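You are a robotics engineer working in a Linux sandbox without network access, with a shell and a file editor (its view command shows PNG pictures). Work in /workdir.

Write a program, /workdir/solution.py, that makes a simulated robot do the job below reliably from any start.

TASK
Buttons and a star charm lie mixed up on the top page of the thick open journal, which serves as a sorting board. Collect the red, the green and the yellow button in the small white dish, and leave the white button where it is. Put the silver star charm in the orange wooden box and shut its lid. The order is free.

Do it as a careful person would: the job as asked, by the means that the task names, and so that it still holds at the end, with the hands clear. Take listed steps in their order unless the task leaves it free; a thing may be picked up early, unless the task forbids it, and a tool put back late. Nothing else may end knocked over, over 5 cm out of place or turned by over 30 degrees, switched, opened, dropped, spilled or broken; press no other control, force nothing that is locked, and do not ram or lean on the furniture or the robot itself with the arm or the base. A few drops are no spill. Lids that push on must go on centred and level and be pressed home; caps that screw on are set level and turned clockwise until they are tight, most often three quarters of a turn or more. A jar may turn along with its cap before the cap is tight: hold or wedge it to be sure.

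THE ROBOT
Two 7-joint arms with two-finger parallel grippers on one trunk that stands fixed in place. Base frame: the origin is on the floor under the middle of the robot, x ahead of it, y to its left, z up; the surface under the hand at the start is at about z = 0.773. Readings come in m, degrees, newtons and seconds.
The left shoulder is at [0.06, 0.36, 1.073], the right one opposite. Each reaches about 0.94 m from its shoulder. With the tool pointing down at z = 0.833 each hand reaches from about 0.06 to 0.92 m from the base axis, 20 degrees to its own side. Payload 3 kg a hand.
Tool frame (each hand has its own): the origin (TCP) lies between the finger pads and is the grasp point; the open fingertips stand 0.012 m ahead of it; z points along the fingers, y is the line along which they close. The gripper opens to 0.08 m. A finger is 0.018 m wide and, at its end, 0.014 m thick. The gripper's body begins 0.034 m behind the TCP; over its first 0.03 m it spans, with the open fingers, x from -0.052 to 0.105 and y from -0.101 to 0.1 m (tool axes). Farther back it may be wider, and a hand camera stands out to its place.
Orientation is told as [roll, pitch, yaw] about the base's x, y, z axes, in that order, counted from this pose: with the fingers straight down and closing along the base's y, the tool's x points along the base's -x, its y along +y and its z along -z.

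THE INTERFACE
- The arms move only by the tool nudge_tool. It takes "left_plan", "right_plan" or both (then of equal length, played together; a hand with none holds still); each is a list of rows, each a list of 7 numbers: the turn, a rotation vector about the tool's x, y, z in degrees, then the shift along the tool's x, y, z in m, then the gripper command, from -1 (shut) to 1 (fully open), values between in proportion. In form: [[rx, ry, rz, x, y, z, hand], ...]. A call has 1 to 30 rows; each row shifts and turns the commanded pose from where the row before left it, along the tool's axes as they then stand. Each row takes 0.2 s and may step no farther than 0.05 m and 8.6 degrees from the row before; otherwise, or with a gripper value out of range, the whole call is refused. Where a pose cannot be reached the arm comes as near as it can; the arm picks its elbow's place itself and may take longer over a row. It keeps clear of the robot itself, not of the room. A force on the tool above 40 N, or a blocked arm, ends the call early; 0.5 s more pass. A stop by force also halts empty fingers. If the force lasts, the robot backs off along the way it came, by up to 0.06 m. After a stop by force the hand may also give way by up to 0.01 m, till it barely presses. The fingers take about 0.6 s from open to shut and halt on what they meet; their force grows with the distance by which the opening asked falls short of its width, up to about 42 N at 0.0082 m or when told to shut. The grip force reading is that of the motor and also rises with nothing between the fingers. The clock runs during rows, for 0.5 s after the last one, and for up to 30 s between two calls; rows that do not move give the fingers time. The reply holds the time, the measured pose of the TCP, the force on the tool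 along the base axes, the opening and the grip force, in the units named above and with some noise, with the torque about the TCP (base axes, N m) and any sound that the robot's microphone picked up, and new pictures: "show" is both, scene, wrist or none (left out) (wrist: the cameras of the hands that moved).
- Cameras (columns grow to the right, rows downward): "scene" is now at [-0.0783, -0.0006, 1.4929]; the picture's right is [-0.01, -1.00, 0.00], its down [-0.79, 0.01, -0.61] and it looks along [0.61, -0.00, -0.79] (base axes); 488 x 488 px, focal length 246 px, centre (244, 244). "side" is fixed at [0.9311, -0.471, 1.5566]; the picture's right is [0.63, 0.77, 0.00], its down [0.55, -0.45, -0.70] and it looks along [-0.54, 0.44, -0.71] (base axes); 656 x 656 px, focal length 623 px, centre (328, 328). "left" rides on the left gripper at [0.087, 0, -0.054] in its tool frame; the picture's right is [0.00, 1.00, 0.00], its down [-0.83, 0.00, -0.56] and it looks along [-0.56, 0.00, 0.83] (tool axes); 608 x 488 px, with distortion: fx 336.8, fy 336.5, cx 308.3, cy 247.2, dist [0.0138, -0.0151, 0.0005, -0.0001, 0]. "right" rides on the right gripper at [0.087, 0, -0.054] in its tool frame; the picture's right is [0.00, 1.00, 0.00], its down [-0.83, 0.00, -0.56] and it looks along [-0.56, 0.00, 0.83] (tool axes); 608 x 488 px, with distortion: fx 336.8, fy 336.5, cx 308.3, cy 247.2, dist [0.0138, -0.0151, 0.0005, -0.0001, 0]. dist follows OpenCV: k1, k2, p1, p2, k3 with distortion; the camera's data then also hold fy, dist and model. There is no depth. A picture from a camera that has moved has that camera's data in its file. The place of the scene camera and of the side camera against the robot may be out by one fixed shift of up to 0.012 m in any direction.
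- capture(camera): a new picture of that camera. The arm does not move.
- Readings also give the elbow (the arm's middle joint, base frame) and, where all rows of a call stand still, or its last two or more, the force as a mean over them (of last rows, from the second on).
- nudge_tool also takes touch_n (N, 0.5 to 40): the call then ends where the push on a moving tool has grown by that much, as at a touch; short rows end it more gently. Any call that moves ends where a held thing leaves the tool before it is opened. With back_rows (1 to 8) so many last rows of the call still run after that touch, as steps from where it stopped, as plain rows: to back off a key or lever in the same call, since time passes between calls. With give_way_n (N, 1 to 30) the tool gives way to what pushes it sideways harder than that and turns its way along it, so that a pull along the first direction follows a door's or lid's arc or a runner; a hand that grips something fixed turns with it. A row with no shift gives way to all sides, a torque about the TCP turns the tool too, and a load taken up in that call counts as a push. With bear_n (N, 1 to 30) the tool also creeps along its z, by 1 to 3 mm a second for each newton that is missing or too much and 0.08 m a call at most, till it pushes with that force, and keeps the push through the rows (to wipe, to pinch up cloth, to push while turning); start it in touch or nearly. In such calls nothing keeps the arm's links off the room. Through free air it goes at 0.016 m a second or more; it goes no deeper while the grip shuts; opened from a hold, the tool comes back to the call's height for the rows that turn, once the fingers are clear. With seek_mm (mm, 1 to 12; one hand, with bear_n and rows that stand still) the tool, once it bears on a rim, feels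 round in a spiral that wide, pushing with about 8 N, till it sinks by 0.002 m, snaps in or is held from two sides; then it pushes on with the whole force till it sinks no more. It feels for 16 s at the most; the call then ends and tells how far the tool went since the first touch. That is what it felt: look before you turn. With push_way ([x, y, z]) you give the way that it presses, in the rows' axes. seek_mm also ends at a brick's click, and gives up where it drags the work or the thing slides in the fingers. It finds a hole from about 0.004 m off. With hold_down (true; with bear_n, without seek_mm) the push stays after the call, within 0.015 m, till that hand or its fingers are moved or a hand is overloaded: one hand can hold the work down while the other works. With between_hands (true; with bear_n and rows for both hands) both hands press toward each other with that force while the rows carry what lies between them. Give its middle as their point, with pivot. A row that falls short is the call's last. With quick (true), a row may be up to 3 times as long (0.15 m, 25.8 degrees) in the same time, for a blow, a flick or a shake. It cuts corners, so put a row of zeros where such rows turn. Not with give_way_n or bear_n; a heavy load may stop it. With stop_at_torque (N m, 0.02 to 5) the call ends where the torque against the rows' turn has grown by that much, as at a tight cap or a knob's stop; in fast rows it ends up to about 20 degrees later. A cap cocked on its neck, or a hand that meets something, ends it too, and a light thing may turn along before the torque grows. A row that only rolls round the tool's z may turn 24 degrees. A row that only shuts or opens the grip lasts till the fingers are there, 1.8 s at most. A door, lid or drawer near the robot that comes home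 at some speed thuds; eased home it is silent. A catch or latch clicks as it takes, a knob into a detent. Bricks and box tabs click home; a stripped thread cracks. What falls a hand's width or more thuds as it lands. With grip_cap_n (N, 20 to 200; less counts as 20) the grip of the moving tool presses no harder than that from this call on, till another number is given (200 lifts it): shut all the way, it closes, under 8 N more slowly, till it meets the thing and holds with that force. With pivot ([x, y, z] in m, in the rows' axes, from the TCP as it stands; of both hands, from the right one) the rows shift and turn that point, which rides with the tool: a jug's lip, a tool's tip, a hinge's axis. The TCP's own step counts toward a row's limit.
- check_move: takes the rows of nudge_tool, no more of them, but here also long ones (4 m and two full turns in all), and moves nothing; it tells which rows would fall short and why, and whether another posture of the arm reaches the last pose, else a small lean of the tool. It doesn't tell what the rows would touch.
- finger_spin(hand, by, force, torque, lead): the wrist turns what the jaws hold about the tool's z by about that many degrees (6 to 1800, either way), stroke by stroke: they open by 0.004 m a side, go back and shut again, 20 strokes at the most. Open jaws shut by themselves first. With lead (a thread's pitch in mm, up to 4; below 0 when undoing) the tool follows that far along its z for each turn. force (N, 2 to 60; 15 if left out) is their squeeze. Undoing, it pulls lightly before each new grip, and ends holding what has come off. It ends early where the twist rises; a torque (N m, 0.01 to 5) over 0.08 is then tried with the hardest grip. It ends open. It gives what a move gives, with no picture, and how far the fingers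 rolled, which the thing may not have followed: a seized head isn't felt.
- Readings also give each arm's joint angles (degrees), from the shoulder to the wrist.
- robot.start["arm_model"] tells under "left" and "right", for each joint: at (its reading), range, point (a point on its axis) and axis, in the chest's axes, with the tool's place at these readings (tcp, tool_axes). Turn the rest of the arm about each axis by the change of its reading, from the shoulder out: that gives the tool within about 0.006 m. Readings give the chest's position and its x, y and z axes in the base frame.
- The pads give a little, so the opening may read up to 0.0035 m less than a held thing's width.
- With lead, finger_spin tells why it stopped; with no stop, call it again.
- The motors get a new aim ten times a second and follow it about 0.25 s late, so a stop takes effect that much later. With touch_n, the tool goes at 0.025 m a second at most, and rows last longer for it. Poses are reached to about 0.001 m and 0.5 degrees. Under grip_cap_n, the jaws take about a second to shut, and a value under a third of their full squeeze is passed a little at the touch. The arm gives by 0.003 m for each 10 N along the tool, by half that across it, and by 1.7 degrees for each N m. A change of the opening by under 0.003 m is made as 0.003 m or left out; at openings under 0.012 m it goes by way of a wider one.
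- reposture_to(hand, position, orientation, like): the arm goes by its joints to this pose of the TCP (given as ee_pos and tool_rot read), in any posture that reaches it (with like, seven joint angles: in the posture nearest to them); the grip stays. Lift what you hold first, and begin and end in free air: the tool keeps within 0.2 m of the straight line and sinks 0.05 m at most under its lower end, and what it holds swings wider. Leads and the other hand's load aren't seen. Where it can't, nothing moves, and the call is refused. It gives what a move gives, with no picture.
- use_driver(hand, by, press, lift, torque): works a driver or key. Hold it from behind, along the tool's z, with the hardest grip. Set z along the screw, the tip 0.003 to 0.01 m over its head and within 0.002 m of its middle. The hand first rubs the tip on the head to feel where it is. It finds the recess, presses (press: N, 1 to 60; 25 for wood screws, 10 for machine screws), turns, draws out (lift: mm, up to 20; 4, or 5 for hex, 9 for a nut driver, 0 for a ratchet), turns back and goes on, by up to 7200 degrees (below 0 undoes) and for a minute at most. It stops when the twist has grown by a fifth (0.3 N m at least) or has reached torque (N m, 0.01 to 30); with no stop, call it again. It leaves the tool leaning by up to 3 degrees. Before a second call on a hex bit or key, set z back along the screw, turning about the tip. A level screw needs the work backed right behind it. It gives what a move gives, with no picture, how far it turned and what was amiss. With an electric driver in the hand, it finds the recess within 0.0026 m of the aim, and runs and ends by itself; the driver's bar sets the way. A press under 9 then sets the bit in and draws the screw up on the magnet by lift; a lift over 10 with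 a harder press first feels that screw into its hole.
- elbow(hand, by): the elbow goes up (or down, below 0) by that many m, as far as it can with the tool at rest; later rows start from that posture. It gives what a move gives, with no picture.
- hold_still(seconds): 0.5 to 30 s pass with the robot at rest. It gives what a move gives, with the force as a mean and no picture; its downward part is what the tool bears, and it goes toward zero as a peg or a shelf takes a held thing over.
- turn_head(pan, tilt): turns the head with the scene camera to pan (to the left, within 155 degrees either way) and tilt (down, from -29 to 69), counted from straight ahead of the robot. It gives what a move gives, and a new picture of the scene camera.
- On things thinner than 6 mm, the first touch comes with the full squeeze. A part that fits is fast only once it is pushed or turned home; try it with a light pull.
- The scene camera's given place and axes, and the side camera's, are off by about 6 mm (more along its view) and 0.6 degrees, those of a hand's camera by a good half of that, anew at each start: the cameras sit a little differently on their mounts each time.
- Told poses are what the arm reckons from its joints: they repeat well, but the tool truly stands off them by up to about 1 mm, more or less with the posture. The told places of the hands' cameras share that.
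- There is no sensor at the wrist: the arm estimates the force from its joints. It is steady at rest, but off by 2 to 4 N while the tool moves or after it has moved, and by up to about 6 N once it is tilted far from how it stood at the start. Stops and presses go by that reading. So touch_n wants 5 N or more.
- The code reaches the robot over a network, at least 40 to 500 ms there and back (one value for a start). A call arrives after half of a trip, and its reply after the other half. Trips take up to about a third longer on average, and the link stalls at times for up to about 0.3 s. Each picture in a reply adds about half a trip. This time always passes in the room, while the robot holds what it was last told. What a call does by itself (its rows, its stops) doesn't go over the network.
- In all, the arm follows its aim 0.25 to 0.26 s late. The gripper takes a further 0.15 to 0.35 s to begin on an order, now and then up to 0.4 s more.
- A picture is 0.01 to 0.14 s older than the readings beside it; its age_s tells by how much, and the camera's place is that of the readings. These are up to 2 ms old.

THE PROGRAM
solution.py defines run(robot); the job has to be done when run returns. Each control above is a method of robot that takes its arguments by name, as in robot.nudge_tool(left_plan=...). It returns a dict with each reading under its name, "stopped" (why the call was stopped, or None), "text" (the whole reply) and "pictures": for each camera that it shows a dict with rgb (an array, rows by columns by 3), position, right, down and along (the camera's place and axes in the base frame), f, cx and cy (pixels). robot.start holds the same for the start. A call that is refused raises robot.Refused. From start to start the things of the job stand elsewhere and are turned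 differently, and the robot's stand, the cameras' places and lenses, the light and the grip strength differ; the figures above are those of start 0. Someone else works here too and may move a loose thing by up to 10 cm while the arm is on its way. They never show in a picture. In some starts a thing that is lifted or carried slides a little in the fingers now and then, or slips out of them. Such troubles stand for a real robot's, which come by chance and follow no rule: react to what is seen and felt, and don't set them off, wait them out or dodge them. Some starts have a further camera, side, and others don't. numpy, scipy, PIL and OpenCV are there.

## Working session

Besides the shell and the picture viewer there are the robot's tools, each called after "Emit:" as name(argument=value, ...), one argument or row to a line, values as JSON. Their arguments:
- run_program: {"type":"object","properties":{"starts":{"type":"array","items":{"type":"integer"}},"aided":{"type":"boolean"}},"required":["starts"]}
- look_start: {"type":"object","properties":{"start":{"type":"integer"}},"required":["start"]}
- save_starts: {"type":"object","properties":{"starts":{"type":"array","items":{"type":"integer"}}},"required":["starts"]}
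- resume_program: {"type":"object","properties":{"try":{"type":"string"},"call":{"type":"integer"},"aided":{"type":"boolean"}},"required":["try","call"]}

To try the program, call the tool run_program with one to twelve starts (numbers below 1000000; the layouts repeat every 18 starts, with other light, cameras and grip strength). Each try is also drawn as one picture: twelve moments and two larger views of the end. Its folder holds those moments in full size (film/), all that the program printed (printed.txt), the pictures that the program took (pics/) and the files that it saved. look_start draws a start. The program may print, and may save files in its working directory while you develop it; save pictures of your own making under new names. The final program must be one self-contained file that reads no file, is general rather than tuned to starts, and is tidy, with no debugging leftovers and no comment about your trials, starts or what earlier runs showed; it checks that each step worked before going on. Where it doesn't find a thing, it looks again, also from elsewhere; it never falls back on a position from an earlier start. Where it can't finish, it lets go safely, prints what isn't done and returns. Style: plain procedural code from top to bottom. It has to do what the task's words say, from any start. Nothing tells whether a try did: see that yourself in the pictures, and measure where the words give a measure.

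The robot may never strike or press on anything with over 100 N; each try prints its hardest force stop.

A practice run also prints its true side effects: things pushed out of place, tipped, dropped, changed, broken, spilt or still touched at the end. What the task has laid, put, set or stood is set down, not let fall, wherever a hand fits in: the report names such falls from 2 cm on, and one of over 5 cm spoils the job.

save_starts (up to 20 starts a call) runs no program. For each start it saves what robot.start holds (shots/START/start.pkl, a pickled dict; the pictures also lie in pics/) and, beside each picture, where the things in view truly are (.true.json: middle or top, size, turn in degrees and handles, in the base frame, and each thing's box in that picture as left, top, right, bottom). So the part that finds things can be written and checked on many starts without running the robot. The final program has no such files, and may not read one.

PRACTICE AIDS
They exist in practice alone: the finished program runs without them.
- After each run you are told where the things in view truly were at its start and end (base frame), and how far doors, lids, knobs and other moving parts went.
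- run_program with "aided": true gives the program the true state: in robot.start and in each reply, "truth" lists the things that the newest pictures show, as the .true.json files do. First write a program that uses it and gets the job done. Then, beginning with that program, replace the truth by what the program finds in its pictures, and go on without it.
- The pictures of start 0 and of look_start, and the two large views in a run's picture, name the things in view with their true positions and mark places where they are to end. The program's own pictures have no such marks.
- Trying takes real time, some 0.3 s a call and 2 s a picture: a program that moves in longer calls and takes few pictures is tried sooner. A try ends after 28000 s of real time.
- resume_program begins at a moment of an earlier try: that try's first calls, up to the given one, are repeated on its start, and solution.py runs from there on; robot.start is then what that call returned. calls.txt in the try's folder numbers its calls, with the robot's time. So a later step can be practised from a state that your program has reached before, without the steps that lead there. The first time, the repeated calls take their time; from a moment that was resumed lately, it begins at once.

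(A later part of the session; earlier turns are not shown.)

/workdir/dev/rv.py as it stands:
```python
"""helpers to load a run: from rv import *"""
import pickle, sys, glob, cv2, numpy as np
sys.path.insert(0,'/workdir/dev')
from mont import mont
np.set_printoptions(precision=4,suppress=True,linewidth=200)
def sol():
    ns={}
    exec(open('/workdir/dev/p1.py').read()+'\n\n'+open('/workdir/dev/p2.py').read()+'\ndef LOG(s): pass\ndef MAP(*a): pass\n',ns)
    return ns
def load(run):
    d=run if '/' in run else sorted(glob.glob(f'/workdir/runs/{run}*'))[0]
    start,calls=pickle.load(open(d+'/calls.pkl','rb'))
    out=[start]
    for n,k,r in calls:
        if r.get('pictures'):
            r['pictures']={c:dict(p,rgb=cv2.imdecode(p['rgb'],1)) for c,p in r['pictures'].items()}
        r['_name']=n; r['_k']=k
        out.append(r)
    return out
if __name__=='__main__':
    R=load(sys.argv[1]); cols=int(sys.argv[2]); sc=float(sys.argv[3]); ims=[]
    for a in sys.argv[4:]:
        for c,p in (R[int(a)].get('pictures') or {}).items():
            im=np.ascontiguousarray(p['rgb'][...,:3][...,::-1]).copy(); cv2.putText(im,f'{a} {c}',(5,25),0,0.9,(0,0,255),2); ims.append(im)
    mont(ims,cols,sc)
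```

```bash
cd /workdir; cat dev/p2.py
```

```text
def find(view, thing):
    """Poses of "star", "dish", "box" or the button of a colour."""
    if thing in COLOURS:
        return find_buttons(view, thing)
    return {"star": find_stars, "dish": find_dishes, "box": find_boxes}[thing](view)


def at_level(view, pose, z):
    """The pose slid along the line of sight to a level that is known better."""
    ray = pose[:3] - view["pos"]
    return np.r_[view["pos"] + ray * (z - view["pos"][2]) / ray[2], pose[3:]]


def buttons_in_dish(view, dish):
    """Colour and place of each button that shows in the dish."""
    grid = np.mgrid[-0.042:0.042:0.001, -0.042:0.042:0.001].reshape(2, -1).T
    grid = grid[np.linalg.norm(grid, axis=1) < 0.042]
    points = dish[:3] + np.c_[grid, np.full(len(grid), DISH_FLOOR + BUTTON_HEIGHT)]
    pixels = project(view, points)
    hsv, free = sample(view["hsv"], np.round(pixels)), is_free(view, pixels)
    patches = {colour: points[colour_mask(hsv, colour, 0.6) & free] for colour in BUTTONS}
    return {colour: patch.mean(0) for colour, patch in patches.items() if len(patch) > 50}


def triangulate(sightings):
    """The point nearest to the lines of sight of (pose, view) pairs; None if they hardly cross."""
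    normal, total = np.zeros((3, 3)), np.zeros(3)
    for pose, view in sightings:
        ray = pose[:3] - view["pos"]
        sideways = np.eye(3) - np.outer(ray, ray) / (ray @ ray)
        normal, total = normal + sideways, total + sideways @ view["pos"]
    return np.linalg.solve(normal, total) if np.linalg.eigvalsh(normal)[0] > 0.006 else None


def ground_levels(views, points):
    """For a grid of places, the level near the table's at which the views show the same pattern.

    Where there is none, the ground counts as high; where it is out of sight, as low.
    """
    def local(image):
        return cv2.GaussianBlur(image, (0, 0), 2.0)

    grey = [cv2.GaussianBlur(view["log"].mean(2), (0, 0), 0.9) for view in views]
    sights = [cv2.erode(is_free(view, project(view, points)).astype(np.uint8), np.ones((13, 13), np.uint8))
              for view in views]
    sweep, matches = TABLE_Z + np.arange(-0.008, 0.026, 0.002), []
    for z in sweep:
        seen = [cv2.remap(image, project(view, points * [1, 1, 0] + UP * z).astype(np.float32), None, cv2.INTER_LINEAR)
                for view, image in zip(views, grey)]
        first, *others = [image - local(image) for image in seen]
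        alike = [2 * local(first * other) / (local(first * first + other * other) + 0.004 ** 2) for other in others]
        matches.append(np.where(sights[0] & np.array(sights[1:]), alike, 1).min(0))
    return median_filter(np.where(np.max(matches, 0) > 0.5, sweep[np.argmax(matches, 0)], TABLE_Z + PILE_HEIGHT), 7)


def in_box(box, view, pose):
    """Whether a thing seen in this view lies on the floor of the box."""
    ahead, along, _ = box_axes(box) @ (at_level(view, pose, box[2] + BOX_FLOOR)[:3] - box[:3])
    return abs(ahead) < BOX_DEPTH / 2 - 0.008 and abs(along) < BOX_LENGTH / 2 - 0.008


# ---------------------------------------------------------------- the arms
# A hand's posture: place of the TCP, yaw, and lean (a level vector, in degrees, toward which the fingers point).

def orientation(yaw, lean):
    turn = Rotation.from_rotvec(np.cross(lean, UP), degrees=True) * Rotation.from_euler("z", yaw, degrees=True)
    return turn.as_matrix() @ TOOL_DOWN


def pitched(yaw, pitch):
    """The lean that raises the camera's side of the hand and keeps both fingertips equally high."""
    return -pitch * heading(yaw)


def describe_arm(start, hand):
    """What the planning needs to know about an arm and its camera."""
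    model = start["arm_model"][hand]
    shoulder, elbow, wrist = (np.array(model["point"][k]) for k in (1, 3, 5))
    fingers = np.array(model["axis"][6]) * np.sign(np.dot(model["axis"][6], model["tcp"] - wrist))
    length = (model["tcp"] - wrist) @ fingers
    error, score = mount_error(start, hand)
    return {
        "shoulder": start["chest position"] + shoulder @ np.array(start["chest axes"]),
        "span": np.linalg.norm(elbow - shoulder) + np.linalg.norm(wrist - elbow),
        "hand_length": length,
        "wrist_offset": np.linalg.norm(model["tcp"] - wrist - length * fingers),
        "yaw_per_roll": -np.sign(np.dot(model["axis"][6], fingers)),
        "roll_range": np.array(model["range"][6]),
        "opening": start[hand + "_gripper_width"],
        "error": error,
        "error_score": score,
        "gains": white_balance(start["pictures"][hand]),
    }


def bearing(arm, point):
    return direction(arm["shoulder"], point)


def yaw_range(arm, point):
    low, high = np.sort(arm["yaw_per_roll"] * arm["roll_range"]) + bearing(arm, point)
    return low + 10, high - 10


def nearest_yaw(arm, point, wanted):
    """The yaw within the wrist's range that comes nearest to the wanted direction."""
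    low, high = yaw_range(arm, point)
    return float(np.clip((low + high) / 2 + wrap(wanted - (low + high) / 2), low, high))


def stretch(arm, point, lean):
    """How far the wrist would be from the shoulder, less the arm's span."""
    fingers = orientation(0, lean)[:, 2]
    out = heading(bearing(arm, point))
    out = out - fingers * (out @ fingers)
    wrist = point - arm["hand_length"] * fingers - arm["wrist_offset"] * out / np.linalg.norm(out)
    return np.linalg.norm(wrist - arm["shoulder"]) - arm["span"]


def posture(state, hand):
    arm, reading = state["arms"][hand], state["reading"]
    position, axes = tool_pose(reading, hand)
    level = axes[:, 2] * [1, 1, 0]
    size = np.linalg.norm(level)
    lean = level * math.degrees(math.asin(min(size, 1.0))) / max(size, 1e-9)
    turn = TOOL_DOWN @ orientation(0, lean).T @ axes @ TOOL_DOWN
    about = bearing(arm, position) + arm["yaw_per_roll"] * reading[hand + "_joint angles"][6]
    return position, about + wrap(math.degrees(math.atan2(turn[1, 0], turn[0, 0])) - about), lean


def move(state, hand, stops, step=0.04, look=False, **options):
    """Go through the stops (place, yaw, lean, opening) in straight lines. False if the robot stopped early."""
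    arm = state["arms"][hand]
    last = posture(state, hand) + (stops[0][3],)
    position, axes = tool_pose(state["reading"], hand)
    rows = []
    for stop in stops:
        turn = abs(stop[1] - last[1]) + np.linalg.norm(stop[2] - last[2])
        count = max(1, math.ceil(np.linalg.norm(stop[0] - last[0]) / step), math.ceil(turn / 7.5))
        for k in range(1, count + 1):
            place, yaw, lean, opening = (a + (b - a) * k / count for a, b in zip(last, stop))
            aimed = orientation(yaw, lean)
            rows.append([*Rotation.from_matrix(axes.T @ aimed).as_rotvec(degrees=True),
                         *(axes.T @ (place - position)), np.clip(2 * opening / FULL_OPENING - 1, -1, 1)])
            position, axes = place, aimed
        last = stop
    if look:
        rows += [[0.0] * 6 + rows[-1][6:]] * 2
    rows = np.array(rows).tolist()
    for first in range(0, len(rows), 30):
        plan = {hand + "_plan": rows[first:first + 30]}
        if look and first + 30 >= len(rows):
            plan["show"] = "wrist"
        state["reading"] = state["robot"].nudge_tool(**plan, **options)
        arm["opening"] = last[3]
        if state["reading"]["stopped"]:
            return False
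    return True


def view_of(state, hand):
    """The hand camera's view from where it is now."""
    arm, reading = state["arms"][hand], state["reading"]
    if hand not in (reading.get("pictures") or {}):
        state["reading"] = reading = {**reading, **state["robot"].capture(camera=hand)}
    return hand_view(reading, hand, arm["error"], arm["gains"])


def set_opening(state, hand, opening):
    state["arms"][hand]["opening"] = opening
    row = [0.0] * 6 + [2 * opening / FULL_OPENING - 1]
    state["reading"] = state["robot"].nudge_tool(**{hand + "_plan": [row]})


def holds(state, hand):
    """Whether the shut fingers have a button or the star between them."""
    return state["arms"][hand]["opening"] == 0 and 0.010 < state["reading"][hand + "_gripper_width"] < 0.027


def clear_height(state):
    """The lowest z of the TCP at which the hand passes over the journal and the box."""
    if state["lid_shut"]:
        return TABLE_Z + PILE_HEIGHT + FINGERTIP + 0.015
    return TABLE_Z + BOX_HEIGHT + BOX_DEPTH + FINGERTIP + 0.02


def drawn_back(place, lean, by):
    """The place from which the hand comes down by so much along its fingers."""
    fingers = orientation(0, lean)[:, 2]
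    return place + fingers * by / fingers[2]


def travel(state, hand, place, yaw, lean=LEVEL, opening=None, look=False):
    """Go to a posture: up first and down last, unless it is close by. False if something was in the way."""
    now, now_yaw, now_lean = posture(state, hand)
    clear, held = clear_height(state), state["arms"][hand]["opening"]
    goal = (place, yaw, lean, held if opening is None else opening)
    up, over = drawn_back(now, now_lean, max(clear - now[2], 0)), drawn_back(place, lean, max(clear - place[2], 0))
    stops = []
    if apart(up, over) > 0.025 or abs(yaw - now_yaw) + np.linalg.norm(lean - now_lean) > 12:
        stops = [(up, now_yaw, now_lean, held)] * int(now[2] < clear) + [(over, *goal[1:])]
    if place[2] >= clear:
        return move(state, hand, stops or [goal], look=look)
    if stops and not move(state, hand, stops):
        return False
    return move(state, hand, [goal], step=0.005, look=look, touch_n=10)


def draw_back(state, hand, by, opening):
    """Rise along the fingers, at first slowly, so that nothing that they pressed on springs back."""
    place, yaw, lean = posture(state, hand)
    heights = [height for height in (0.002, 0.004, 0.007, 0.011, 0.017) if height < by] + [by]
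    move(state, hand, [(drawn_back(place, lean, height), yaw, lean, opening) for height in heights], step=0.02)


def feel_down(state, hand, place, yaw, lean=LEVEL, look=False):
    """Go slowly to the place; True if something was touched on the way."""
    stop = (place, yaw, lean, state["arms"][hand]["opening"])
    return not move(state, hand, [stop], step=0.003, look=look, touch_n=6)


def park(state, hand):
    """Take the hand out of the way, to its own side."""
    shoulder = state["arms"][hand]["shoulder"]
    place = shoulder + [0.30, math.copysign(0.12, shoulder[1]), 0.0]
    now, yaw, lean = posture(state, hand)
    if np.linalg.norm(now - place) > 0.03:
        opening = state["arms"][hand]["opening"]
        up = np.r_[now[:2], max(now[2], HIGH_Z)]
        move(state, hand, [(up, yaw, lean, opening), (place, 0.0, LEVEL, opening)])


def use(state, hand):
    """Make room for this hand."""
    park(state, "left" if hand == "right" else "right")
    state["hand"] = hand
    return hand


def nearer_hand(state, *points):
    """The hand that is at work, unless the other one reaches these points clearly better."""
    def cost(hand):
        far = max(apart(state["arms"][hand]["shoulder"], point) for point in points)
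        return max(far, 0.72) + 0.1 * far + 0.04 * (hand != state["hand"])
    return min(HANDS, key=cost)


# ---------------------------------------------------------------- looking

def survey(state):
    """Look over the table with both hands, and note the dish, the box and the buttons."""
    views = [view_of(state, hand) for hand in HANDS]
    for hand in HANDS:
        arm = state["arms"][hand]
        place = np.array([0.42, math.copysign(0.22, arm["shoulder"][1]), TABLE_Z + 0.36])
        move(state, hand, [(place, 0.0, -14 * heading(0), FULL_OPENING)], look=True)
        view_of(state, hand)
        error, score = mount_error(state["reading"], hand)
        if score > arm["error_score"]:
            arm.update(error=error, error_score=score)
        views.append(view_of(state, hand))
    for thing in ("dish", "box") + BUTTONS:
        seen = [(np.linalg.norm(pose[:3] - view["pos"]), pose) for view in views for pose in find(view, thing)[:1]]
        if seen:
            state["places"][thing] = min(seen, key=lambda item: item[0])[1]
    buttons = [state["places"][colour] for colour in BUTTONS if colour in state["places"]]
    if buttons:
        state["page"] = np.median(buttons, 0)


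def look_from_above(state, hand, point, wanted_yaw=None, z=HIGH_Z, pitch=0):
    """A view with the hand over the point, or as near as the arm comes."""
    arm = state["arms"][hand]
    place = np.r_[point[:2], z]
    while stretch(arm, place, pitched(wanted_yaw or 0, pitch)) > -0.02:
        place -= 0.01 * heading(bearing(arm, place))
    if wanted_yaw is None and apart(place, point) > 0.03:
        wanted_yaw = bearing(arm, place)
    yaw = posture(state, hand)[1]
    yaw = np.clip(yaw, *yaw_range(arm, place)) if wanted_yaw is None else nearest_yaw(arm, place, wanted_yaw)
    travel(state, hand, place, yaw, pitched(yaw, pitch), None if holds(state, hand) else OPENING, look=True)
    return view_of(state, hand)


def spot(state, view, thing):
    """The thing's pose in this view, or None. Of several, the one nearest to where it was."""
    known = state["places"].get(thing)
    poses = find(view, thing)
    if thing == "star" and not poses and known is not None and len(known) == 4:
        # A faint outline will do where it has the place and the turn that the star was seen to have.
        poses = [pose for pose in find_stars(view, STAR_MAYBE)
                 if apart(pose, known) < 0.015 and abs(wrap(pose[3] - known[3], 72)) < 5]
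    if thing == "star" and any(glares(view, pose) for pose in poses):
        # The box holds stars of other metals.
        boxes = find_boxes(view) or [state["places"]["box"]]
        poses = [pose for pose in poses if not (glares(view, pose) and in_box(boxes[0], view, pose))]
    LOG(f"spot {thing} {poses[:2]} {[round(float(s), 2) for s, _ in view.get('stars', [])[:3]]}")
    if not poses:
        return None
    pose = poses[0] if known is None else min(poses, key=lambda pose: apart(pose, known))
    state["places"][thing] = at_level(view, pose, max(pose[2], TABLE_Z))
    return state["places"][thing]


def follow_hunch(state, hand, view):
    """The star shows well only from some sides: go round what might be it. Gives pose and view."""
    for hunch in find_stars(view, STAR_MAYBE)[:2]:
        if any(apart(hunch, other) < 0.02 for other in state["hunches"]):
            continue
        state["hunches"].append(hunch)
        first = posture(state, hand)[1]
        # Away from the page, tall things may stand.
        z = max(clear_height(state), hunch[2] + 0.09) if apart(hunch, state["page"]) < 0.2 else HIGH_Z
        for turn in (-100, 100):
            view = look_from_above(state, hand, hunch, first + turn, z)
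            pose = spot(state, view, "star")
            if pose is not None:
                return pose, view
            if not any(apart(other, hunch) < 0.03 for other in find_stars(view, STAR_MAYBE)):
                break
    return None, view


def expected_place(state, thing):
< truncated lines 325-467 >
...one:
            return None
        yaw, pitch = grasp
        lean = pitched(yaw, pitch)
        arrived = travel(state, hand, drawn_back(grasp_place(pose, yaw, pitch), lean, height), yaw, lean, OPENING, True)
        closer = view_of(state, hand)
        seen = spot(state, closer, thing)
        if not arrived or seen is None and not measured:
            state["misses"].append((pose, yaw, pitch))
            return None
        steady = True     # a thing whose level was measured may be hidden or hard to see from here
        if seen is not None:
            level = at_level(closer, seen, pose[2])
            steady = apart(level, pose) < 0.012 and (measured or abs(seen[2] - pose[2]) < 0.02)
            pose, view = level if measured else seen, closer
        if np.linalg.norm(pose[:3] - first[:3]) > 0.04:
            return None
        if steady and height < 0.05:
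            if thing == "star" and abs(star_misfit(pose, yaw)) < 5:
                yaw += star_misfit(pose, yaw)
            return pose, view, yaw, pitch
        height = 0.03 if steady else 0.075
    return None


def between_fingers(view, thing, pose):
    """The thing's pose as seen with the fingertips down beside it, or None."""
    if thing == "star":
        seen = fit_star(view, pose)[0]
        return seen if star_score(view, seen) > 0.4 else None
    return next((seen for seen in find_buttons(view, thing) if apart(seen, pose) < 0.03), None)


def pick_up(state, hand, thing, pose, view):
    """Take the thing from where it lies. True if it is in the fingers."""
    closed_in = close_in(state, hand, thing, pose, view)
    if closed_in is None:
        return False
    pose, view, yaw, pitch = closed_in
    lean = pitched(yaw, pitch)
    state["misses"].append((pose, yaw, pitch))
    for _ in range(3):
        place = grasp_place(pose, yaw, pitch)
        if not travel(state, hand, drawn_back(place, lean, 0.01), yaw, lean):
            return False
        touched = feel_down(state, hand, drawn_back(place, lean, -0.012), yaw, lean, look=True)
        rise = posture(state, hand)[0][2] - place[2]
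        if not touched or rise > 0.007:
            return False
        pose = at_level(view, pose, pose[2] + rise)
        low_view = view_of(state, hand)
        seen = between_fingers(low_view, thing, pose)
        if seen is not None:
            pose, view = at_level(low_view, seen, pose[2]), low_view
        off = grasp_place(pose, yaw, pitch) - posture(state, hand)[0]
        LOG(f"touch {thing} rise {rise*1e3:.1f} seen {seen is not None} off {off @ heading(yaw)*1e3:.1f} {off @ heading(yaw + 90)*1e3:.1f} yaw {yaw:.0f} pitch {pitch} pose {pose.round(4)}")
        if abs(off @ heading(yaw)) < 0.002 and abs(off @ heading(yaw + 90)) < 0.004:
            break
        draw_back(state, hand, 0.008, OPENING)
    else:
        return False
    set_opening(state, hand, 0.0)
    if holds(state, hand):
        draw_back(state, hand, 0.025, 0.0)
    LOG(f"grip {state['reading'][hand + '_gripper_width']}")
    if not holds(state, hand):
        return False
    state["misses"].pop()
    return True


# ---------------------------------------------------------------- putting down

def let_go(state, hand):
    """Open just enough to free what is held, and rise straight up."""
    opening = state["reading"][hand + "_gripper_width"] + 0.008
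    set_opening(state, hand, opening)
    place, yaw, lean = posture(state, hand)
    move(state, hand, [(place + UP * 0.03, yaw, lean, opening)], step=0.015)


def hover_over(state, hand, thing, z, yaw_for):
    """With something in the fingers, come to rest over the dish or the box. Gives its pose and the view."""
    arm = state["arms"][hand]
    for _ in range(6):
        before = state["places"][thing]
        yaw = yaw_for(before)
        if stretch(arm, np.r_[before[:2], TABLE_Z + FINGERTIP], LEVEL) > -0.003:
            break
        travel(state, hand, np.r_[before[:2], z], yaw, look=True)
        if not holds(state, hand):
            break
        view = view_of(state, hand)
        pose = spot(state, view, thing)
        if pose is None:
            pose, view = search(state, thing, hand)
        if pose is None:
            break
        if apart(pose, before) < 0.025 and abs(yaw_for(pose) - yaw) < 15:
            return pose, view
    return None, None


def put_in_dish(state, hand):
    """Set the held button down on a free part of the dish's floor."""
    arm = state["arms"][hand]
    for _ in range(3):
        dish, view = hover_over(state, hand, "dish", clear_height(state),
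                                lambda pose: np.clip(posture(state, hand)[1], *yaw_range(arm, pose)))
        if dish is None:
            return False
        others, now, options = buttons_in_dish(view, dish).values(), posture(state, hand)[1], []
        for yaw in np.arange(*yaw_range(arm, dish), 10):
            for side in (1, -1):
                point = dish + side * 0.0135 * heading(yaw)
                crowding = sum(abs(apart(point, other) - 0.0245) for other in others)
                options.append((200 * crowding + abs(yaw - now) / 200, yaw, tuple(point)))
        _, yaw, point = min(options)
        place = np.array(point) + UP * (DISH_FLOOR + FINGERTIP + 0.0055)
        if travel(state, hand, place + UP * DISH_HEIGHT, yaw) and holds(state, hand):
            feel_down(state, hand, place, yaw, look=True)
        if not holds(state, hand):
            return False
        view = view_of(state, hand)
        rim = circle_edges(dish + UP * DISH_HEIGHT, 0.85 * DISH_RADIUS)[:, 0]
        pixels = project(view, rim)
        pale = np.mean(sample(view["hsv"], pixels[is_free(view, pixels)])[:, 1] < 0.28)
        LOG(f"dish {dish.round(4)} rise {(posture(state, hand)[0][2] - place[2])*1e3:.1f} pale {pale:.2f}")
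        if pale > 0.8 and posture(state, hand)[0][2] < place[2] + 0.01:
            let_go(state, hand)
            return True
        move(state, hand, [(np.r_[place[:2], clear_height(state)], yaw, LEVEL, 0.0)])
    return False


def put_in_box(state, hand):
    """Set the held star down in the box, with the hand's flat side toward the open lid."""
    arm = state["arms"][hand]
    for _ in range(3):
        box, view = hover_over(state, hand, "box", clear_height(state) + 0.01,
                               lambda pose: nearest_yaw(arm, pose, pose[3]))
        if box is None:
            return False
        yaw = nearest_yaw(arm, box, box[3])
        place = box[:3] - 0.012 * heading(box[3]) + UP * (BOX_FLOOR + FINGERTIP + 0.0045)
        if travel(state, hand, np.r_[place[:2], clear_height(state)], yaw) and holds(state, hand):
            feel_down(state, hand, place, yaw, look=True)
        if not holds(state, hand):
            return False
        view = view_of(state, hand)
        orange = colour_mask(view["hsv"], "orange")[(box_mask(view, box) & view["free"]) > 0].mean()
        LOG(f"box {box.round(4)} yaw {yaw:.0f} rise {(posture(state, hand)[0][2] - place[2])*1e3:.1f} orange {orange:.2f}")
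        if orange > 0.8 and posture(state, hand)[0][2] < place[2] + 0.012:
            let_go(state, hand)
            return True
        move(state, hand, [(np.r_[place[:2], clear_height(state)], yaw, LEVEL, 0.0)])
    return False


def put_aside(state, hand):
    """Set down what is still held where it was picked up, or else where the hand is."""
    place, yaw, lean = posture(state, hand)
    if "picked" in state["arms"][hand]:
        place, yaw, lean = state["arms"][hand]["picked"]
        travel(state, hand, place, yaw, lean)
    feel_down(state, hand, drawn_back(place, lean, TABLE_Z + FINGERTIP - 0.005 - place[2]), yaw, lean)
    let_go(state, hand)


# ---------------------------------------------------------------- the steps of the job

def carry(state, hand, thing, pose, view, put):
    """Pick the thing up and put it down; note where to look for it afterwards."""
    if not pick_up(state, use(state, hand), thing, pose, view):
        LOG(f"pick {thing} failed")
        draw_back(state, hand, 0.03, OPENING)
        return False
    picked = state["arms"][hand]["picked"] = posture(state, hand)
    done = put(state, hand)
    LOG(f"put {thing} {done} at {posture(state, hand)[0]}")
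    if not done and holds(state, hand):
        put_aside(state, hand)
    end = state["places"][thing] = np.r_[posture(state, hand)[0][:2], TABLE_Z]
    state["trails"][thing] = np.linspace(end, picked[0], 2 + int(apart(end, picked[0]) / 0.06))
    return done


def star_hand(state, star, box):
    """The hand that best reaches both the star and the box, and can face the lid."""
    def cost(hand):
        arm = state["arms"][hand]
        far = max(stretch(arm, np.r_[p[:2], p[2] + FINGERTIP], LEVEL) for p in (star, box))
        askew = abs(wrap(nearest_yaw(arm, box, box[3]) - box[3]))
        return askew / 10 + 100 * max(far + 0.015, 0) + apart(arm["shoulder"], box) + 0.3 * (hand != state["hand"])
    return min(HANDS, key=cost)


def star_seen_in_box(state, hand):
    """Look whether the star lies where it was set down, from two heights if need be."""
    for z in (clear_height(state), clear_height(state) + 0.05):
        box = state["places"]["box"]
        view = look_from_above(state, hand, box[:3] + 0.03 * heading(box[3]), box[3], z)
        box = spot(state, view, "box")
        if box is not None and any(apart(pose, state["places"]["star"]) < 0.016 and in_box(box, view, pose)
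                                   for pose in find_stars(view)):
            return True
    return False


def box_the_star(state):
    for _ in range(ATTEMPTS):
        if "box" not in state["places"] and search(state, "box")[0] is None:
            return
        use(state, star_hand(state, expected_place(state, "star"), state["places"]["box"]))
        star, view = search(state, "star")
        if star is None:
            return
        spot(state, view, "box")
        box = state["places"]["box"]
        hand = star_hand(state, star, box)
        if in_box(box, view, star) or carry(state, hand, "star", star, view, put_in_box) and star_seen_in_box(state, hand):
            state["star_in_box"] = True
            return


def shut_lid(state):
    """Tip the lid over from behind with the shut fingers, then feel that it lies flat."""
    for _ in range(4):
        box = state["places"]["box"]
        hand = use(state, nearer_hand(state, box))
        yaw = np.clip(posture(state, hand)[1], *yaw_range(state["arms"][hand], box))
        top = box[:3] + UP * (BOX_HEIGHT + LID_THICKNESS + FINGERTIP)
        behind, over = (top + heading(box[3]) * back + UP * 0.045 for back in (BOX_DEPTH / 2 + 0.06, 0.005))
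        travel(state, hand, np.r_[behind[:2], clear_height(state)], yaw, opening=0.0, look=True)
        seen = spot(state, view_of(state, hand), "box")
        if seen is None:
            seen = search(state, "box")[0]
        LOG(f"lid box {seen} was {box}")
        if seen is None:
            return
        moved = apart(seen, box) > 0.01 or abs(wrap(seen[3] - box[3])) > 8
        if moved or not travel(state, hand, behind, yaw, opening=0.0):
            continue
        top -= 0.012 * heading(box[3])
        move(state, hand, [(over, yaw, LEVEL, 0.0), (top + UP * 0.015, yaw, LEVEL, 0.0)], step=0.005)
        touched = feel_down(state, hand, top - UP * 0.006, yaw)
        LOG(f"lid touched {touched} rise {(posture(state, hand)[0][2] - top[2])*1e3:.1f}")
        if touched and abs(posture(state, hand)[0][2] - top[2]) < 0.005:
            state["places"]["box"] = np.r_[box[:4], 0.0]
            state["lid_shut"] = True
            return


def look_into_dish(state, hand, expected):
    """The colours that lie in the dish. Glare can hide a colour, so look from other sides for expected ones."""
    inside = set()
    for turn in (0, 90, 90):
        before, yaw = state["places"]["dish"], posture(state, hand)[1] + turn
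        view = look_from_above(state, use(state, hand), before, yaw, clear_height(state) + 0.02)
        dish = spot(state, view, "dish")
        if dish is None:
            dish, view = search(state, "dish")
        if dish is None:
            break
        for colour, place in buttons_in_dish(view, dish).items():
            state["places"][colour] = place
            inside.add(colour)
        if inside >= expected:
            break
    return inside


def collect_buttons(state):
    if "dish" not in state["places"] and search(state, "dish")[0] is None:
        return
    tries = dict.fromkeys(BUTTONS, 0)
    while True:
        wanted = [colour for colour in BUTTONS if colour not in state["in_dish"] and tries[colour] < ATTEMPTS]
        if not wanted:
            return
        colour, dish = wanted[0], state["places"]["dish"]
        tries[colour] += 1
        use(state, nearer_hand(state, dish, expected_place(state, colour)))
        pose, view = search(state, colour)
        if pose is None:
            tries[colour] = ATTEMPTS
            continue
        hand = nearer_hand(state, pose, dish)
        if apart(pose, dish) < DISH_RADIUS - 0.008 or carry(state, hand, colour, pose, view, put_in_dish):
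            state["in_dish"] = look_into_dish(state, hand, state["in_dish"] | {colour})
            LOG(f"inside {state['in_dish']}")


def clear_hands(state):
    """Set down whatever is still held, and take both hands away."""
    for hand in HANDS:
        try:
            if holds(state, hand):
                put_aside(state, hand)
            park(state, hand)
        except state["robot"].Refused as reason:
            print(f"The {hand} hand could not be cleared:", reason)


def run(robot):
    state = {
        "robot": robot,
        "reading": robot.start,
        "arms": {hand: describe_arm(robot.start, hand) for hand in HANDS},
        "hand": None,             # the hand at work
        "places": {},             # where each thing was last seen
        "page": np.r_[np.mean(WORK_AREA, 1), TABLE_Z],     # the table's middle, till the buttons are seen
        "trails": {},             # the way back from where a thing left the fingers
        "hunches": [],            # faint stars that have been followed in this search
        "misses": [],             # grasps that failed
        "star_in_box": False,
        "lid_shut": False,
        "in_dish": set(),
    }
    try:
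        survey(state)
        LOG(f"survey {state['places']}")
        box_the_star(state)
        if state["star_in_box"]:
            shut_lid(state)
        collect_buttons(state)
    except robot.Refused as reason:
        print("The robot refused a call:", reason)
    clear_hands(state)
    undone = [f"the {colour} button is not in the dish" for colour in BUTTONS if colour not in state["in_dish"]]
    if not state["star_in_box"]:
        undone.append("the star is not in the box")
    if not state["lid_shut"]:
        undone.append("the lid is not shut")
    print("Not done: " + "; ".join(undone) + "." if undone else "Done.")
```

```bash
cd /workdir; sed -n 320,472p dev/p2.py; cat dev/x1.py; cat dev/wrap.py; cat dev/resume_x.py; cat dev/res.py
```

```text
                break
    return None, view


def expected_place(state, thing):
    """Where the thing was last seen, or else the page."""
    return state["places"].get(thing, state["page"])[:3]


def search(state, thing, hand=None):
    """Look for the thing where it was, back along the way it was carried, round there, then all over the table.

    A hand that carries something does the looking itself. Gives pose and view.
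    """
    near, state["hunches"] = expected_place(state, thing), []
    looks = [(near, None)]
    for point in state["trails"].get(thing, []):
        yaw = direction(point, state["page"])
        looks.append((point + 0.03 * heading(yaw), yaw))
    looks += [(near - back * heading(yaw), yaw) for back, yaw in ((0.1, 0), (0.04, 180), (0.05, 90), (0.05, -90))]
    grid = corners((0.30, 0.48, 0.66), (-0.48, -0.24, 0.0, 0.24, 0.48), (TABLE_Z,))
    looks += [(point, 0) for point in sorted(grid, key=lambda point: apart(point + 0.05 * heading(0), near))]
    for point, yaw in looks:
        looker = hand or nearer_hand(state, point)
        if hand and (apart(state["arms"][hand]["shoulder"], point) > 0.85 or not holds(state, hand)):
            continue
        view = look_from_above(state, use(state, looker), np.maximum(point[:2], [0.26, -1]), yaw)
        pose = spot(state, view, thing)
        if pose is None and thing == "star":
            pose, view = follow_hunch(state, looker, view)
        LOG(f"search {thing} {pose}")
        if pose is not None:
            state["trails"][thing] = []
            return pose, view
    return None, None


# ---------------------------------------------------------------- picking up

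def grasp_place(pose, yaw, pitch):
    """The TCP's place when the fingertips rest on the surface on both sides of the thing."""
    axes, side = orientation(yaw, pitched(yaw, pitch)), math.copysign(1, pitch)
    low_corner = axes @ [-0.009 * side, 0, FINGERTIP]
    return pose[:3] - low_corner + side * heading(yaw) * (0.009 - 0.005 * min(abs(pitch) / 16, 1))


def look_round(state, hand, thing, pose, view):
    """Look at a thing from three places. Gives pose, view, whether its level could be measured, and the views."""
    yaw = nearest_yaw(state["arms"][hand], pose, direction(pose, state["page"]))
    place = pose[:3] - orientation(yaw, pitched(yaw, 12)) @ CAMERA_PLACE
    views = [look_from_above(state, hand, place, yaw, pitch=12)]
    place = posture(state, hand)[0]
    views += [look_from_above(state, hand, place - 0.05 * heading(yaw + turn), yaw, pitch=12) for turn in (35, -35)]
    sightings = [(spot(state, other, thing), other) for other in views] + [(pose, view)]
    sightings = [(seen, other) for seen, other in sightings if seen is not None]
    point = triangulate(sightings)
    (pose, view), measured = sightings[0], point is not None and lies_low(point, 0.008)
    measured = measured and all(apart(at_level(other, seen, point[2]), point) < 0.004 for seen, other in sightings)
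    LOG(f"ground level {0 if point is None else point[2]:.4f} n {len(sightings)} {measured} {point} {[round(s[0][2], 4) for s in sightings]}")
    if measured:
        pose = at_level(view, pose, point[2])
    state["places"][thing] = pose
    return pose, view, measured, views


def ground_round(state, pose, views):
    """A function that gives the ground's z near a thing, where that is higher than the thing lies."""
    cell, half = 0.002, 80
    grid = np.mgrid[-half:half + 1, -half:half + 1] * cell
    levels = np.zeros(grid[0].shape)
    if views and pose[2] < TABLE_Z + 0.03:
        levels = ground_levels(views, pose[:3] + np.stack([grid[0], grid[1], levels], -1))
        levels[levels < pose[2] + 0.007] = 0
    solids = list(box_parts(state["places"]["box"])) if "box" in state["places"] else []
    if "dish" in state["places"]:
        solids.append(circle_edges(state["places"]["dish"] + UP * DISH_HEIGHT, DISH_RADIUS)[:, 0])
    for solid in sorted(solids, key=lambda solid: solid[:, 2].max()):
        fill_hull(levels, (solid - pose[:3])[:, 1::-1] / cell + half, solid[:, 2].max() + 0.004)
    LOG(MAP(levels, views, pose))
    return lambda points: sample(levels, np.round((points - pose[:3])[:, 1::-1] / cell + half))


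def obstruction(ground, pose, yaw, pitch):
    """How much the ground is in the way of the fingers, the hand's body and the camera's line of sight."""
    lean = pitched(yaw, pitch)
    place, axes = grasp_place(pose, yaw, pitch), orientation(yaw, lean)
    fingers = np.concatenate([corners((-wide, 0, wide), np.outer((1, -1), (0.018, 0.025, outer)).ravel(), (z,))
                              for wide, outer, z in ((0.009, 0.032, FINGERTIP), (0.011, 0.038, -0.01),
                                                     (0.012, 0.042, -0.02), (0.013, 0.046, -0.03))])
    body = corners(np.linspace(-0.052, 0.105, 14), np.linspace(-0.1, 0.1, 17), (-0.034,))
    sight = np.linspace(pose[:3], drawn_back(place, lean, 0.03) + axes @ CAMERA_PLACE, 20)[3:]
    total = 0.0
    for weight, points in ((1.5, place + fingers @ axes.T), (1.0, place + body @ axes.T), (0.1, sight)):
        depth = np.clip((ground(points) - points[:, 2] - 0.001) / 0.012, 0, 1)
        total += weight * math.sqrt(np.mean(depth ** 2))
    return total


def clutter(view, pose, yaw):
    """How much the ground under the two fingers differs from the ground right round the thing."""
    ring = project(view, circle_edges(pose[:3], 0.017)[:, 0])
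    ground = np.median(sample(view["log"], ring), 0)
    worst = 0.0
    for side in (1, -1):
        foot = corners(np.linspace(-0.011, 0.011, 8), side * np.linspace(0.017, 0.036, 8), (0.002,))
        pixels = project(view, pose[:3] + foot @ np.array([heading(yaw), heading(yaw + 90), UP]))
        change = sample(view["log"], pixels) - ground
        differs = np.linalg.norm(change - 0.7 * change.mean(1, keepdims=True), axis=1)
        worst = max(worst, np.mean(np.minimum(differs / 0.2, 1) * is_free(view, pixels)))
    return worst


def star_misfit(pose, yaw):
    """The star is held best with one point against one pad and the two opposite points against the other."""
    return wrap(pose[3] + 90 - yaw, 36)


def choose_grasp(state, hand, thing, pose, view, ground):
    """Yaw and pitch that reach the thing, with room for the hand and little turning; or None."""
    arm = state["arms"][hand]
    low, high = yaw_range(arm, pose)
    now = posture(state, hand)[1]
    first = pose[3] + 90 if thing == "star" else now
    misses = [(y, p) for place, y, p in state["misses"] if apart(pose, place) < 0.015]
    options = []
    for yaw in np.arange(low + (first - low) % 9, high, 9):
        turning = abs(yaw - now) / 200 + 4 * clutter(view, pose, yaw)
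        if thing == "star":
            turning += abs(star_misfit(pose, yaw)) / 9
        for pitch in range(-18, 31, 3):
            if stretch(arm, pose[:3] + UP * FINGERTIP, pitched(yaw, pitch)) < -0.013:
                failed = sum(int(abs(wrap(yaw - y, 180)) < 25) + (abs(wrap(yaw - y)) < 25 and abs(pitch - p) < 9)
                             for y, p in misses)
                cost = turning + abs(pitch) / 10 + 12 * obstruction(ground, pose, yaw, pitch) + 1.5 * failed
                options.append((cost, yaw, pitch))
    LOG(f"grasp {np.array(min(options, default=0))}")
    return min(options)[1:] if options else None


def close_in(state, hand, thing, pose, view):
    """Bring the open fingers just over the thing, looking at each step. Gives pose, view, yaw and pitch."""
    measured, views = False, []
    if pose[2] < TABLE_Z + 0.045 or any(apart(pose, miss[0]) < 0.02 for miss in state["misses"]):
        pose, view, measured, views = look_round(state, hand, thing, pose, view)
    ground, first, height = ground_round(state, pose, views), pose, 0.075
    for _ in range(6):
        grasp = choose_grasp(state, hand, thing, pose, view, ground)
        if grasp is None:
            return None
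        yaw, pitch = grasp
        lean = pitched(yaw, pitch)
        arrived = travel(state, hand, drawn_back(grasp_place(pose, yaw, pitch), lean, height), yaw, lean, OPENING, True)
        closer = view_of(state, hand)

def box_the_star(state):
    hand='left'; yaw,pitch=-165.0,24; lean=pitched(yaw,pitch)
    pose=np.array([0.5315,0.0553,0.773,4.96])
    place=pose[:3]+UP*0.003-orientation(yaw,lean)@[-0.009,0,FINGERTIP]
    travel(state,hand,drawn_back(place,lean,0.01),yaw,lean,0.0)
    LOG(feel_down(state,hand,drawn_back(place,lean,-0.012),yaw,lean))
    now=posture(state,hand)[0]
    LOG(f'rise {now-place}')
    move(state,hand,[(now+0.015*heading(yaw),yaw,lean,0.0)],step=0.004,bear_n=5,push_way=(orientation(yaw,lean).T@-UP).tolist())
    LOG(state['reading']['text'][:600])
    draw_back(state,hand,0.025,0.0)
    v=look_from_above(state,hand,pose[:3]+0.05*heading(-35),-35,pitch=12); spot(state,v,'star')


# ---- dev wrapper
import pickle as _pk, time as _time
_TR=[]; _CALLS=[]; np.set_printoptions(precision=4,suppress=True,linewidth=300)
def LOG(s): _TR.append(str(s))
_MAPS=[]
def MAP(levels,views,pose):
    if not views: return 'map -'
    g=np.mgrid[-80:81,-80:81]*.002; pts=pose[:3]+np.stack([g[0],g[1],0*g[0]],-1)
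    top=cv2.remap(np.clip(np.exp(views[0]['log'])-25,0,255).astype(np.uint8),project(views[0],pts).astype(np.float32),None,1)
    _MAPS.append((levels.copy(),top,pose.copy())); _pk.dump(_MAPS,open('maps.pkl','wb')); return f'map {len(_MAPS)}'
class _R:
    def __init__(s,r): s.r=r; s.start=r.start; s.Refused=r.Refused; s.n=0
    def __getattr__(s,name):
        def f(**k):
            out=getattr(s.r,name)(**k); s.n+=1
            _CALLS.append((name,k,{a:(b if a!='pictures' else {c:dict(p,rgb=cv2.imencode('.png',p['rgb'])[1]) for c,p in (b or {}).items()}) for a,b in out.items()}))
            h='left' if 'left_plan' in k or k.get('camera')=='left' else 'right'
            snd=[l for l in out['text'].split('\n') if l.startswith('heard')]
            _TR.append(f"  [{s.n}] {name[:5]} {h} n{len(k.get(h+'_plan',[]))} t{out.get('t')} {out.get(h+'_ee_pos')} {out.get(h+'_tool_rot')} w{out.get(h+'_gripper_width')} {'PIC' if out.get('pictures') else ''} {snd or ''} {(out.get('stopped') or '')[:90]}")
            return out
        return f
_run=run
def run(robot):
    try: _run(_R(robot))
    finally:
        open('trace.txt','w').write('\n'.join(_TR)+'\n'); _pk.dump((robot.start,_CALLS),open('calls.pkl','wb'))

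from numpy import array, float32
_ST={'arms': {'left': {'shoulder': array([0.060072, 0.359988, 1.0729  ]), 'span': np.float64(0.7193007294860649), 'hand_length': np.float64(0.20707084), 'wrist_offset': np.float64(0.08797433032355328), 'yaw_per_roll': np.float64(1.0), 'roll_range': array([-209.,  119.]), 'opening': 0.0, 'error': array([ 0.00203887,  0.00015888, -0.00481863, -0.34209243]), 'error_score': np.float64(0.6893726587295532), 'gains': array([1.0251253, 1.0064603, 0.9732779], dtype=float32)}, 'right': {'shoulder': array([ 0.059928, -0.360012,  1.0729  ]), 'span': np.float64(0.7193434706869297), 'hand_length': np.float64(0.20701096), 'wrist_offset': np.float64(0.08800529291061947), 'yaw_per_roll': np.float64(-1.0), 'roll_range': array([-209.,  119.]), 'opening': 0.08, 'error': array([0.00071821, 0.00262854, 0.0006444 , 0.17584146]), 'error_score': np.float64(0.724773645401001), 'gains': array([1.017334  , 1.0016207 , 0.98068184], dtype=float32)}}, 'hand': 'left', 'places': {'dish': array([ 0.3484, -0.0257,  0.7579]), 'box': array([  0.2934,   0.1588,   0.7573, 227.705 , 110.    ]), 'red': array([ 0.6168, -0.0748,  0.8222]), 'green': array([ 0.6773, -0.0578,  0.8193]), 'yellow': array([ 0.7328, -0.0433,  0.8221]), 'star': array([0.5389, 0.0562, 0.76  ])}, 'page': array([ 0.6773, -0.0578,  0.8221]), 'trails': {'star': array([[ 0.5389    ,  0.0562    ,  0.76      ],
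       [ 0.5856    ,  0.0299    ,  0.78476667],
       [ 0.6323    ,  0.0036    ,  0.80953333],
       [ 0.679     , -0.0227    ,  0.8343    ]])}}
def describe_arm(start,hand): return _ST['arms'][hand]
def survey(state): state.update(_ST)
def collect_buttons(state): pass
def shut_lid(state): pass
ATTEMPTS=5
# python3 res.py RUN CALL thing hand -> dev/resume_x.py : state for resuming after a drop
from rv import *
import re
run,call,thing=sys.argv[1],int(sys.argv[2]),sys.argv[3]
d=f'/workdir/runs/{run}'; R=load(d); S=sol()
arms={h:S['describe_arm'](R[0],h) for h in ('left','right')}
for h in arms:
    for r in R[1:3]:
        if h in (r.get('pictures') or {}):
            e,s=S['mount_error'](r,h)
            if s>arms[h]['error_score']: arms[h].update(error=e,error_score=s)
T=open(d+'/trace.txt').read()
places=eval(re.search(r'survey (.*)',T)[1],{'array':np.array})
hand='left' if 'left_plan' in R[call]['_k'] else 'right'
arms[hand]['opening']=0.0
pick=[r for r in R[:call] if r.get('_name')=='nudge_tool' and hand+'_plan' in r['_k'] and .01<r[hand+'_gripper_width']<.027][0][hand+'_ee_pos']
end=np.r_[R[call][hand+'_ee_pos'][:2],.76]
st=dict(arms=arms,hand=hand,places=dict(places,**{thing:end}),page=np.median([places[c] for c in S['BUTTONS']],0),trails={thing:np.linspace(end,pick,2+int(S['apart'](end,pick)/.06))})
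np.set_printoptions(precision=8,linewidth=300)
open('/workdir/dev/resume_x.py','w').write(f'''
from numpy import array, float32
_ST={st!r}
def describe_arm(start,hand): return _ST['arms'][hand]
def survey(state): state.update(_ST)
def collect_buttons(state): pass
def shut_lid(state): pass
ATTEMPTS=5
''')
```

```bash
cd /workdir; for d in runs/00[678]_start*; do echo -n "$(basename $d): "; grep -h "^touch star" $d/trace.txt | sed -E 's/.*(yaw [-0-9]+ pitch [-0-9]+) pose \[ *([-0-9.]+) +([-0-9.]+).*/\1 @\2,\3/' | tr '\n' ';'; echo -n " | "; grep -h -E "^touch (red|green|yellow)" $d/trace.txt | sed -E 's/.*pitch ([-0-9]+).*/\1/' | tr '\n' ' '; echo; done; for d in runs/01[0-6]_start*; do echo -n "$(basename $d): "; grep -h "^grasp" $d/trace.txt | tr -s ' ' | tr '\n' ';' | cut -c1-300; echo; done | tail -14
```

```text
006_start1: yaw -108 pitch 0 @0.6201,-0.0112;yaw -108 pitch 0 @0.6201,-0.0112; | 0 0 0 
006_start2: yaw -72 pitch 0 @0.6699,-0.0138; | 0 0 0 0 
006_start3: yaw -72 pitch 0 @0.67,-0.0121; | 0 0 0 
006_start4: yaw -72 pitch 0 @0.7204,-0.0099; | 0 0 14 
007_start10: yaw -37 pitch 0 @0.6202,-0.0622;yaw -37 pitch 0 @0.6206,-0.0623; | 0 0 0 
007_start5: yaw -72 pitch 0 @0.7198,-0.0118; | 0 0 14 
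007_start6: yaw -72 pitch 0 @0.6699,-0.0614; | 0 0 0 
007_start7: yaw -36 pitch 0 @0.6704,-0.012; | 0 0 0 
007_start8: yaw -37 pitch 0 @0.6202,-0.0126; | 0 0 0 
007_start9: yaw -108 pitch 0 @0.7203,-0.0114; | 0 0 14 
008_start1018: yaw -72 pitch 0 @0.6193,-0.0603; | 0 0 0 0 
008_start11: yaw -109 pitch 0 @0.6204,-0.0124; | 0 0 0 0 0 0 
008_start12: yaw -72 pitch 0 @0.6198,-0.0625; | 0 0 0 
008_start13: yaw -216 pitch 0 @0.6693,0.0401; | 0 0 0 0 4 
008_start14: yaw -36 pitch 0 @0.7207,-0.0614; | 0 0 12 
008_start15: yaw -108 pitch 0 @0.6208,-0.011; | 0 0 0 
008_start16: yaw -72 pitch 0 @0.7193,0.0386; | 0 0 4 18 
008_start17: yaw -144 pitch 0 @0.7298,0.0283; | 0 0 4 
008_start2019: yaw -72 pitch 0 @0.6699,-0.0101;yaw -72 pitch 0 @0.6696,-0.0097; | 0 0 0 
008_start3020: yaw -72 pitch 0 @0.7202,-0.0617; | 0 0 12 

011_start2: grasp [ 0.7408 -35.6035 0. ];grasp [ 0.7873 -35.9634 0. ];grasp [ 3.4974 179.9705 6. ];grasp [ 2.4888 179.9705 6. ];

011_start7: grasp [ 0.783 -35.8664 0. ];grasp [ 1.0004 -36.0425 0. ];grasp [ 6.834 14.6279 0. ];grasp [ 8.2219 14.6974 3. ];grasp [ 5.6696 5.3081 -6. ];grasp [ 6.4913 5.2231 -6. ];grasp [ 8.2874 -166.6693 9. ];grasp [ 7.5862 -166.6693 9. ];grasp [ 9.2313 -165.9352 18. ];grasp [ 8.5224 -165.9352 18. ];grasp [ 11

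012_start1: grasp [ 11.6218 -157.1219 24. ];grasp [ 11.7899 -157.0423 24. ];grasp [ 14.4708 -159.7079 30. ];grasp [ 14.6428 -159.6697 27. ];

013_start1: 
014_start0: grasp [ 0.8209 -107.8334 0. ];grasp [ 0.9623 -108.0291 0. ];

015_start0: grasp [ 0.7737 -107.8313 0. ];grasp [ 0.9283 -108.0145 0. ];

016_start0: grasp [ 0.6713 -36.1857 0. ];grasp [ 0.8747 -72.2078 0. ];
```

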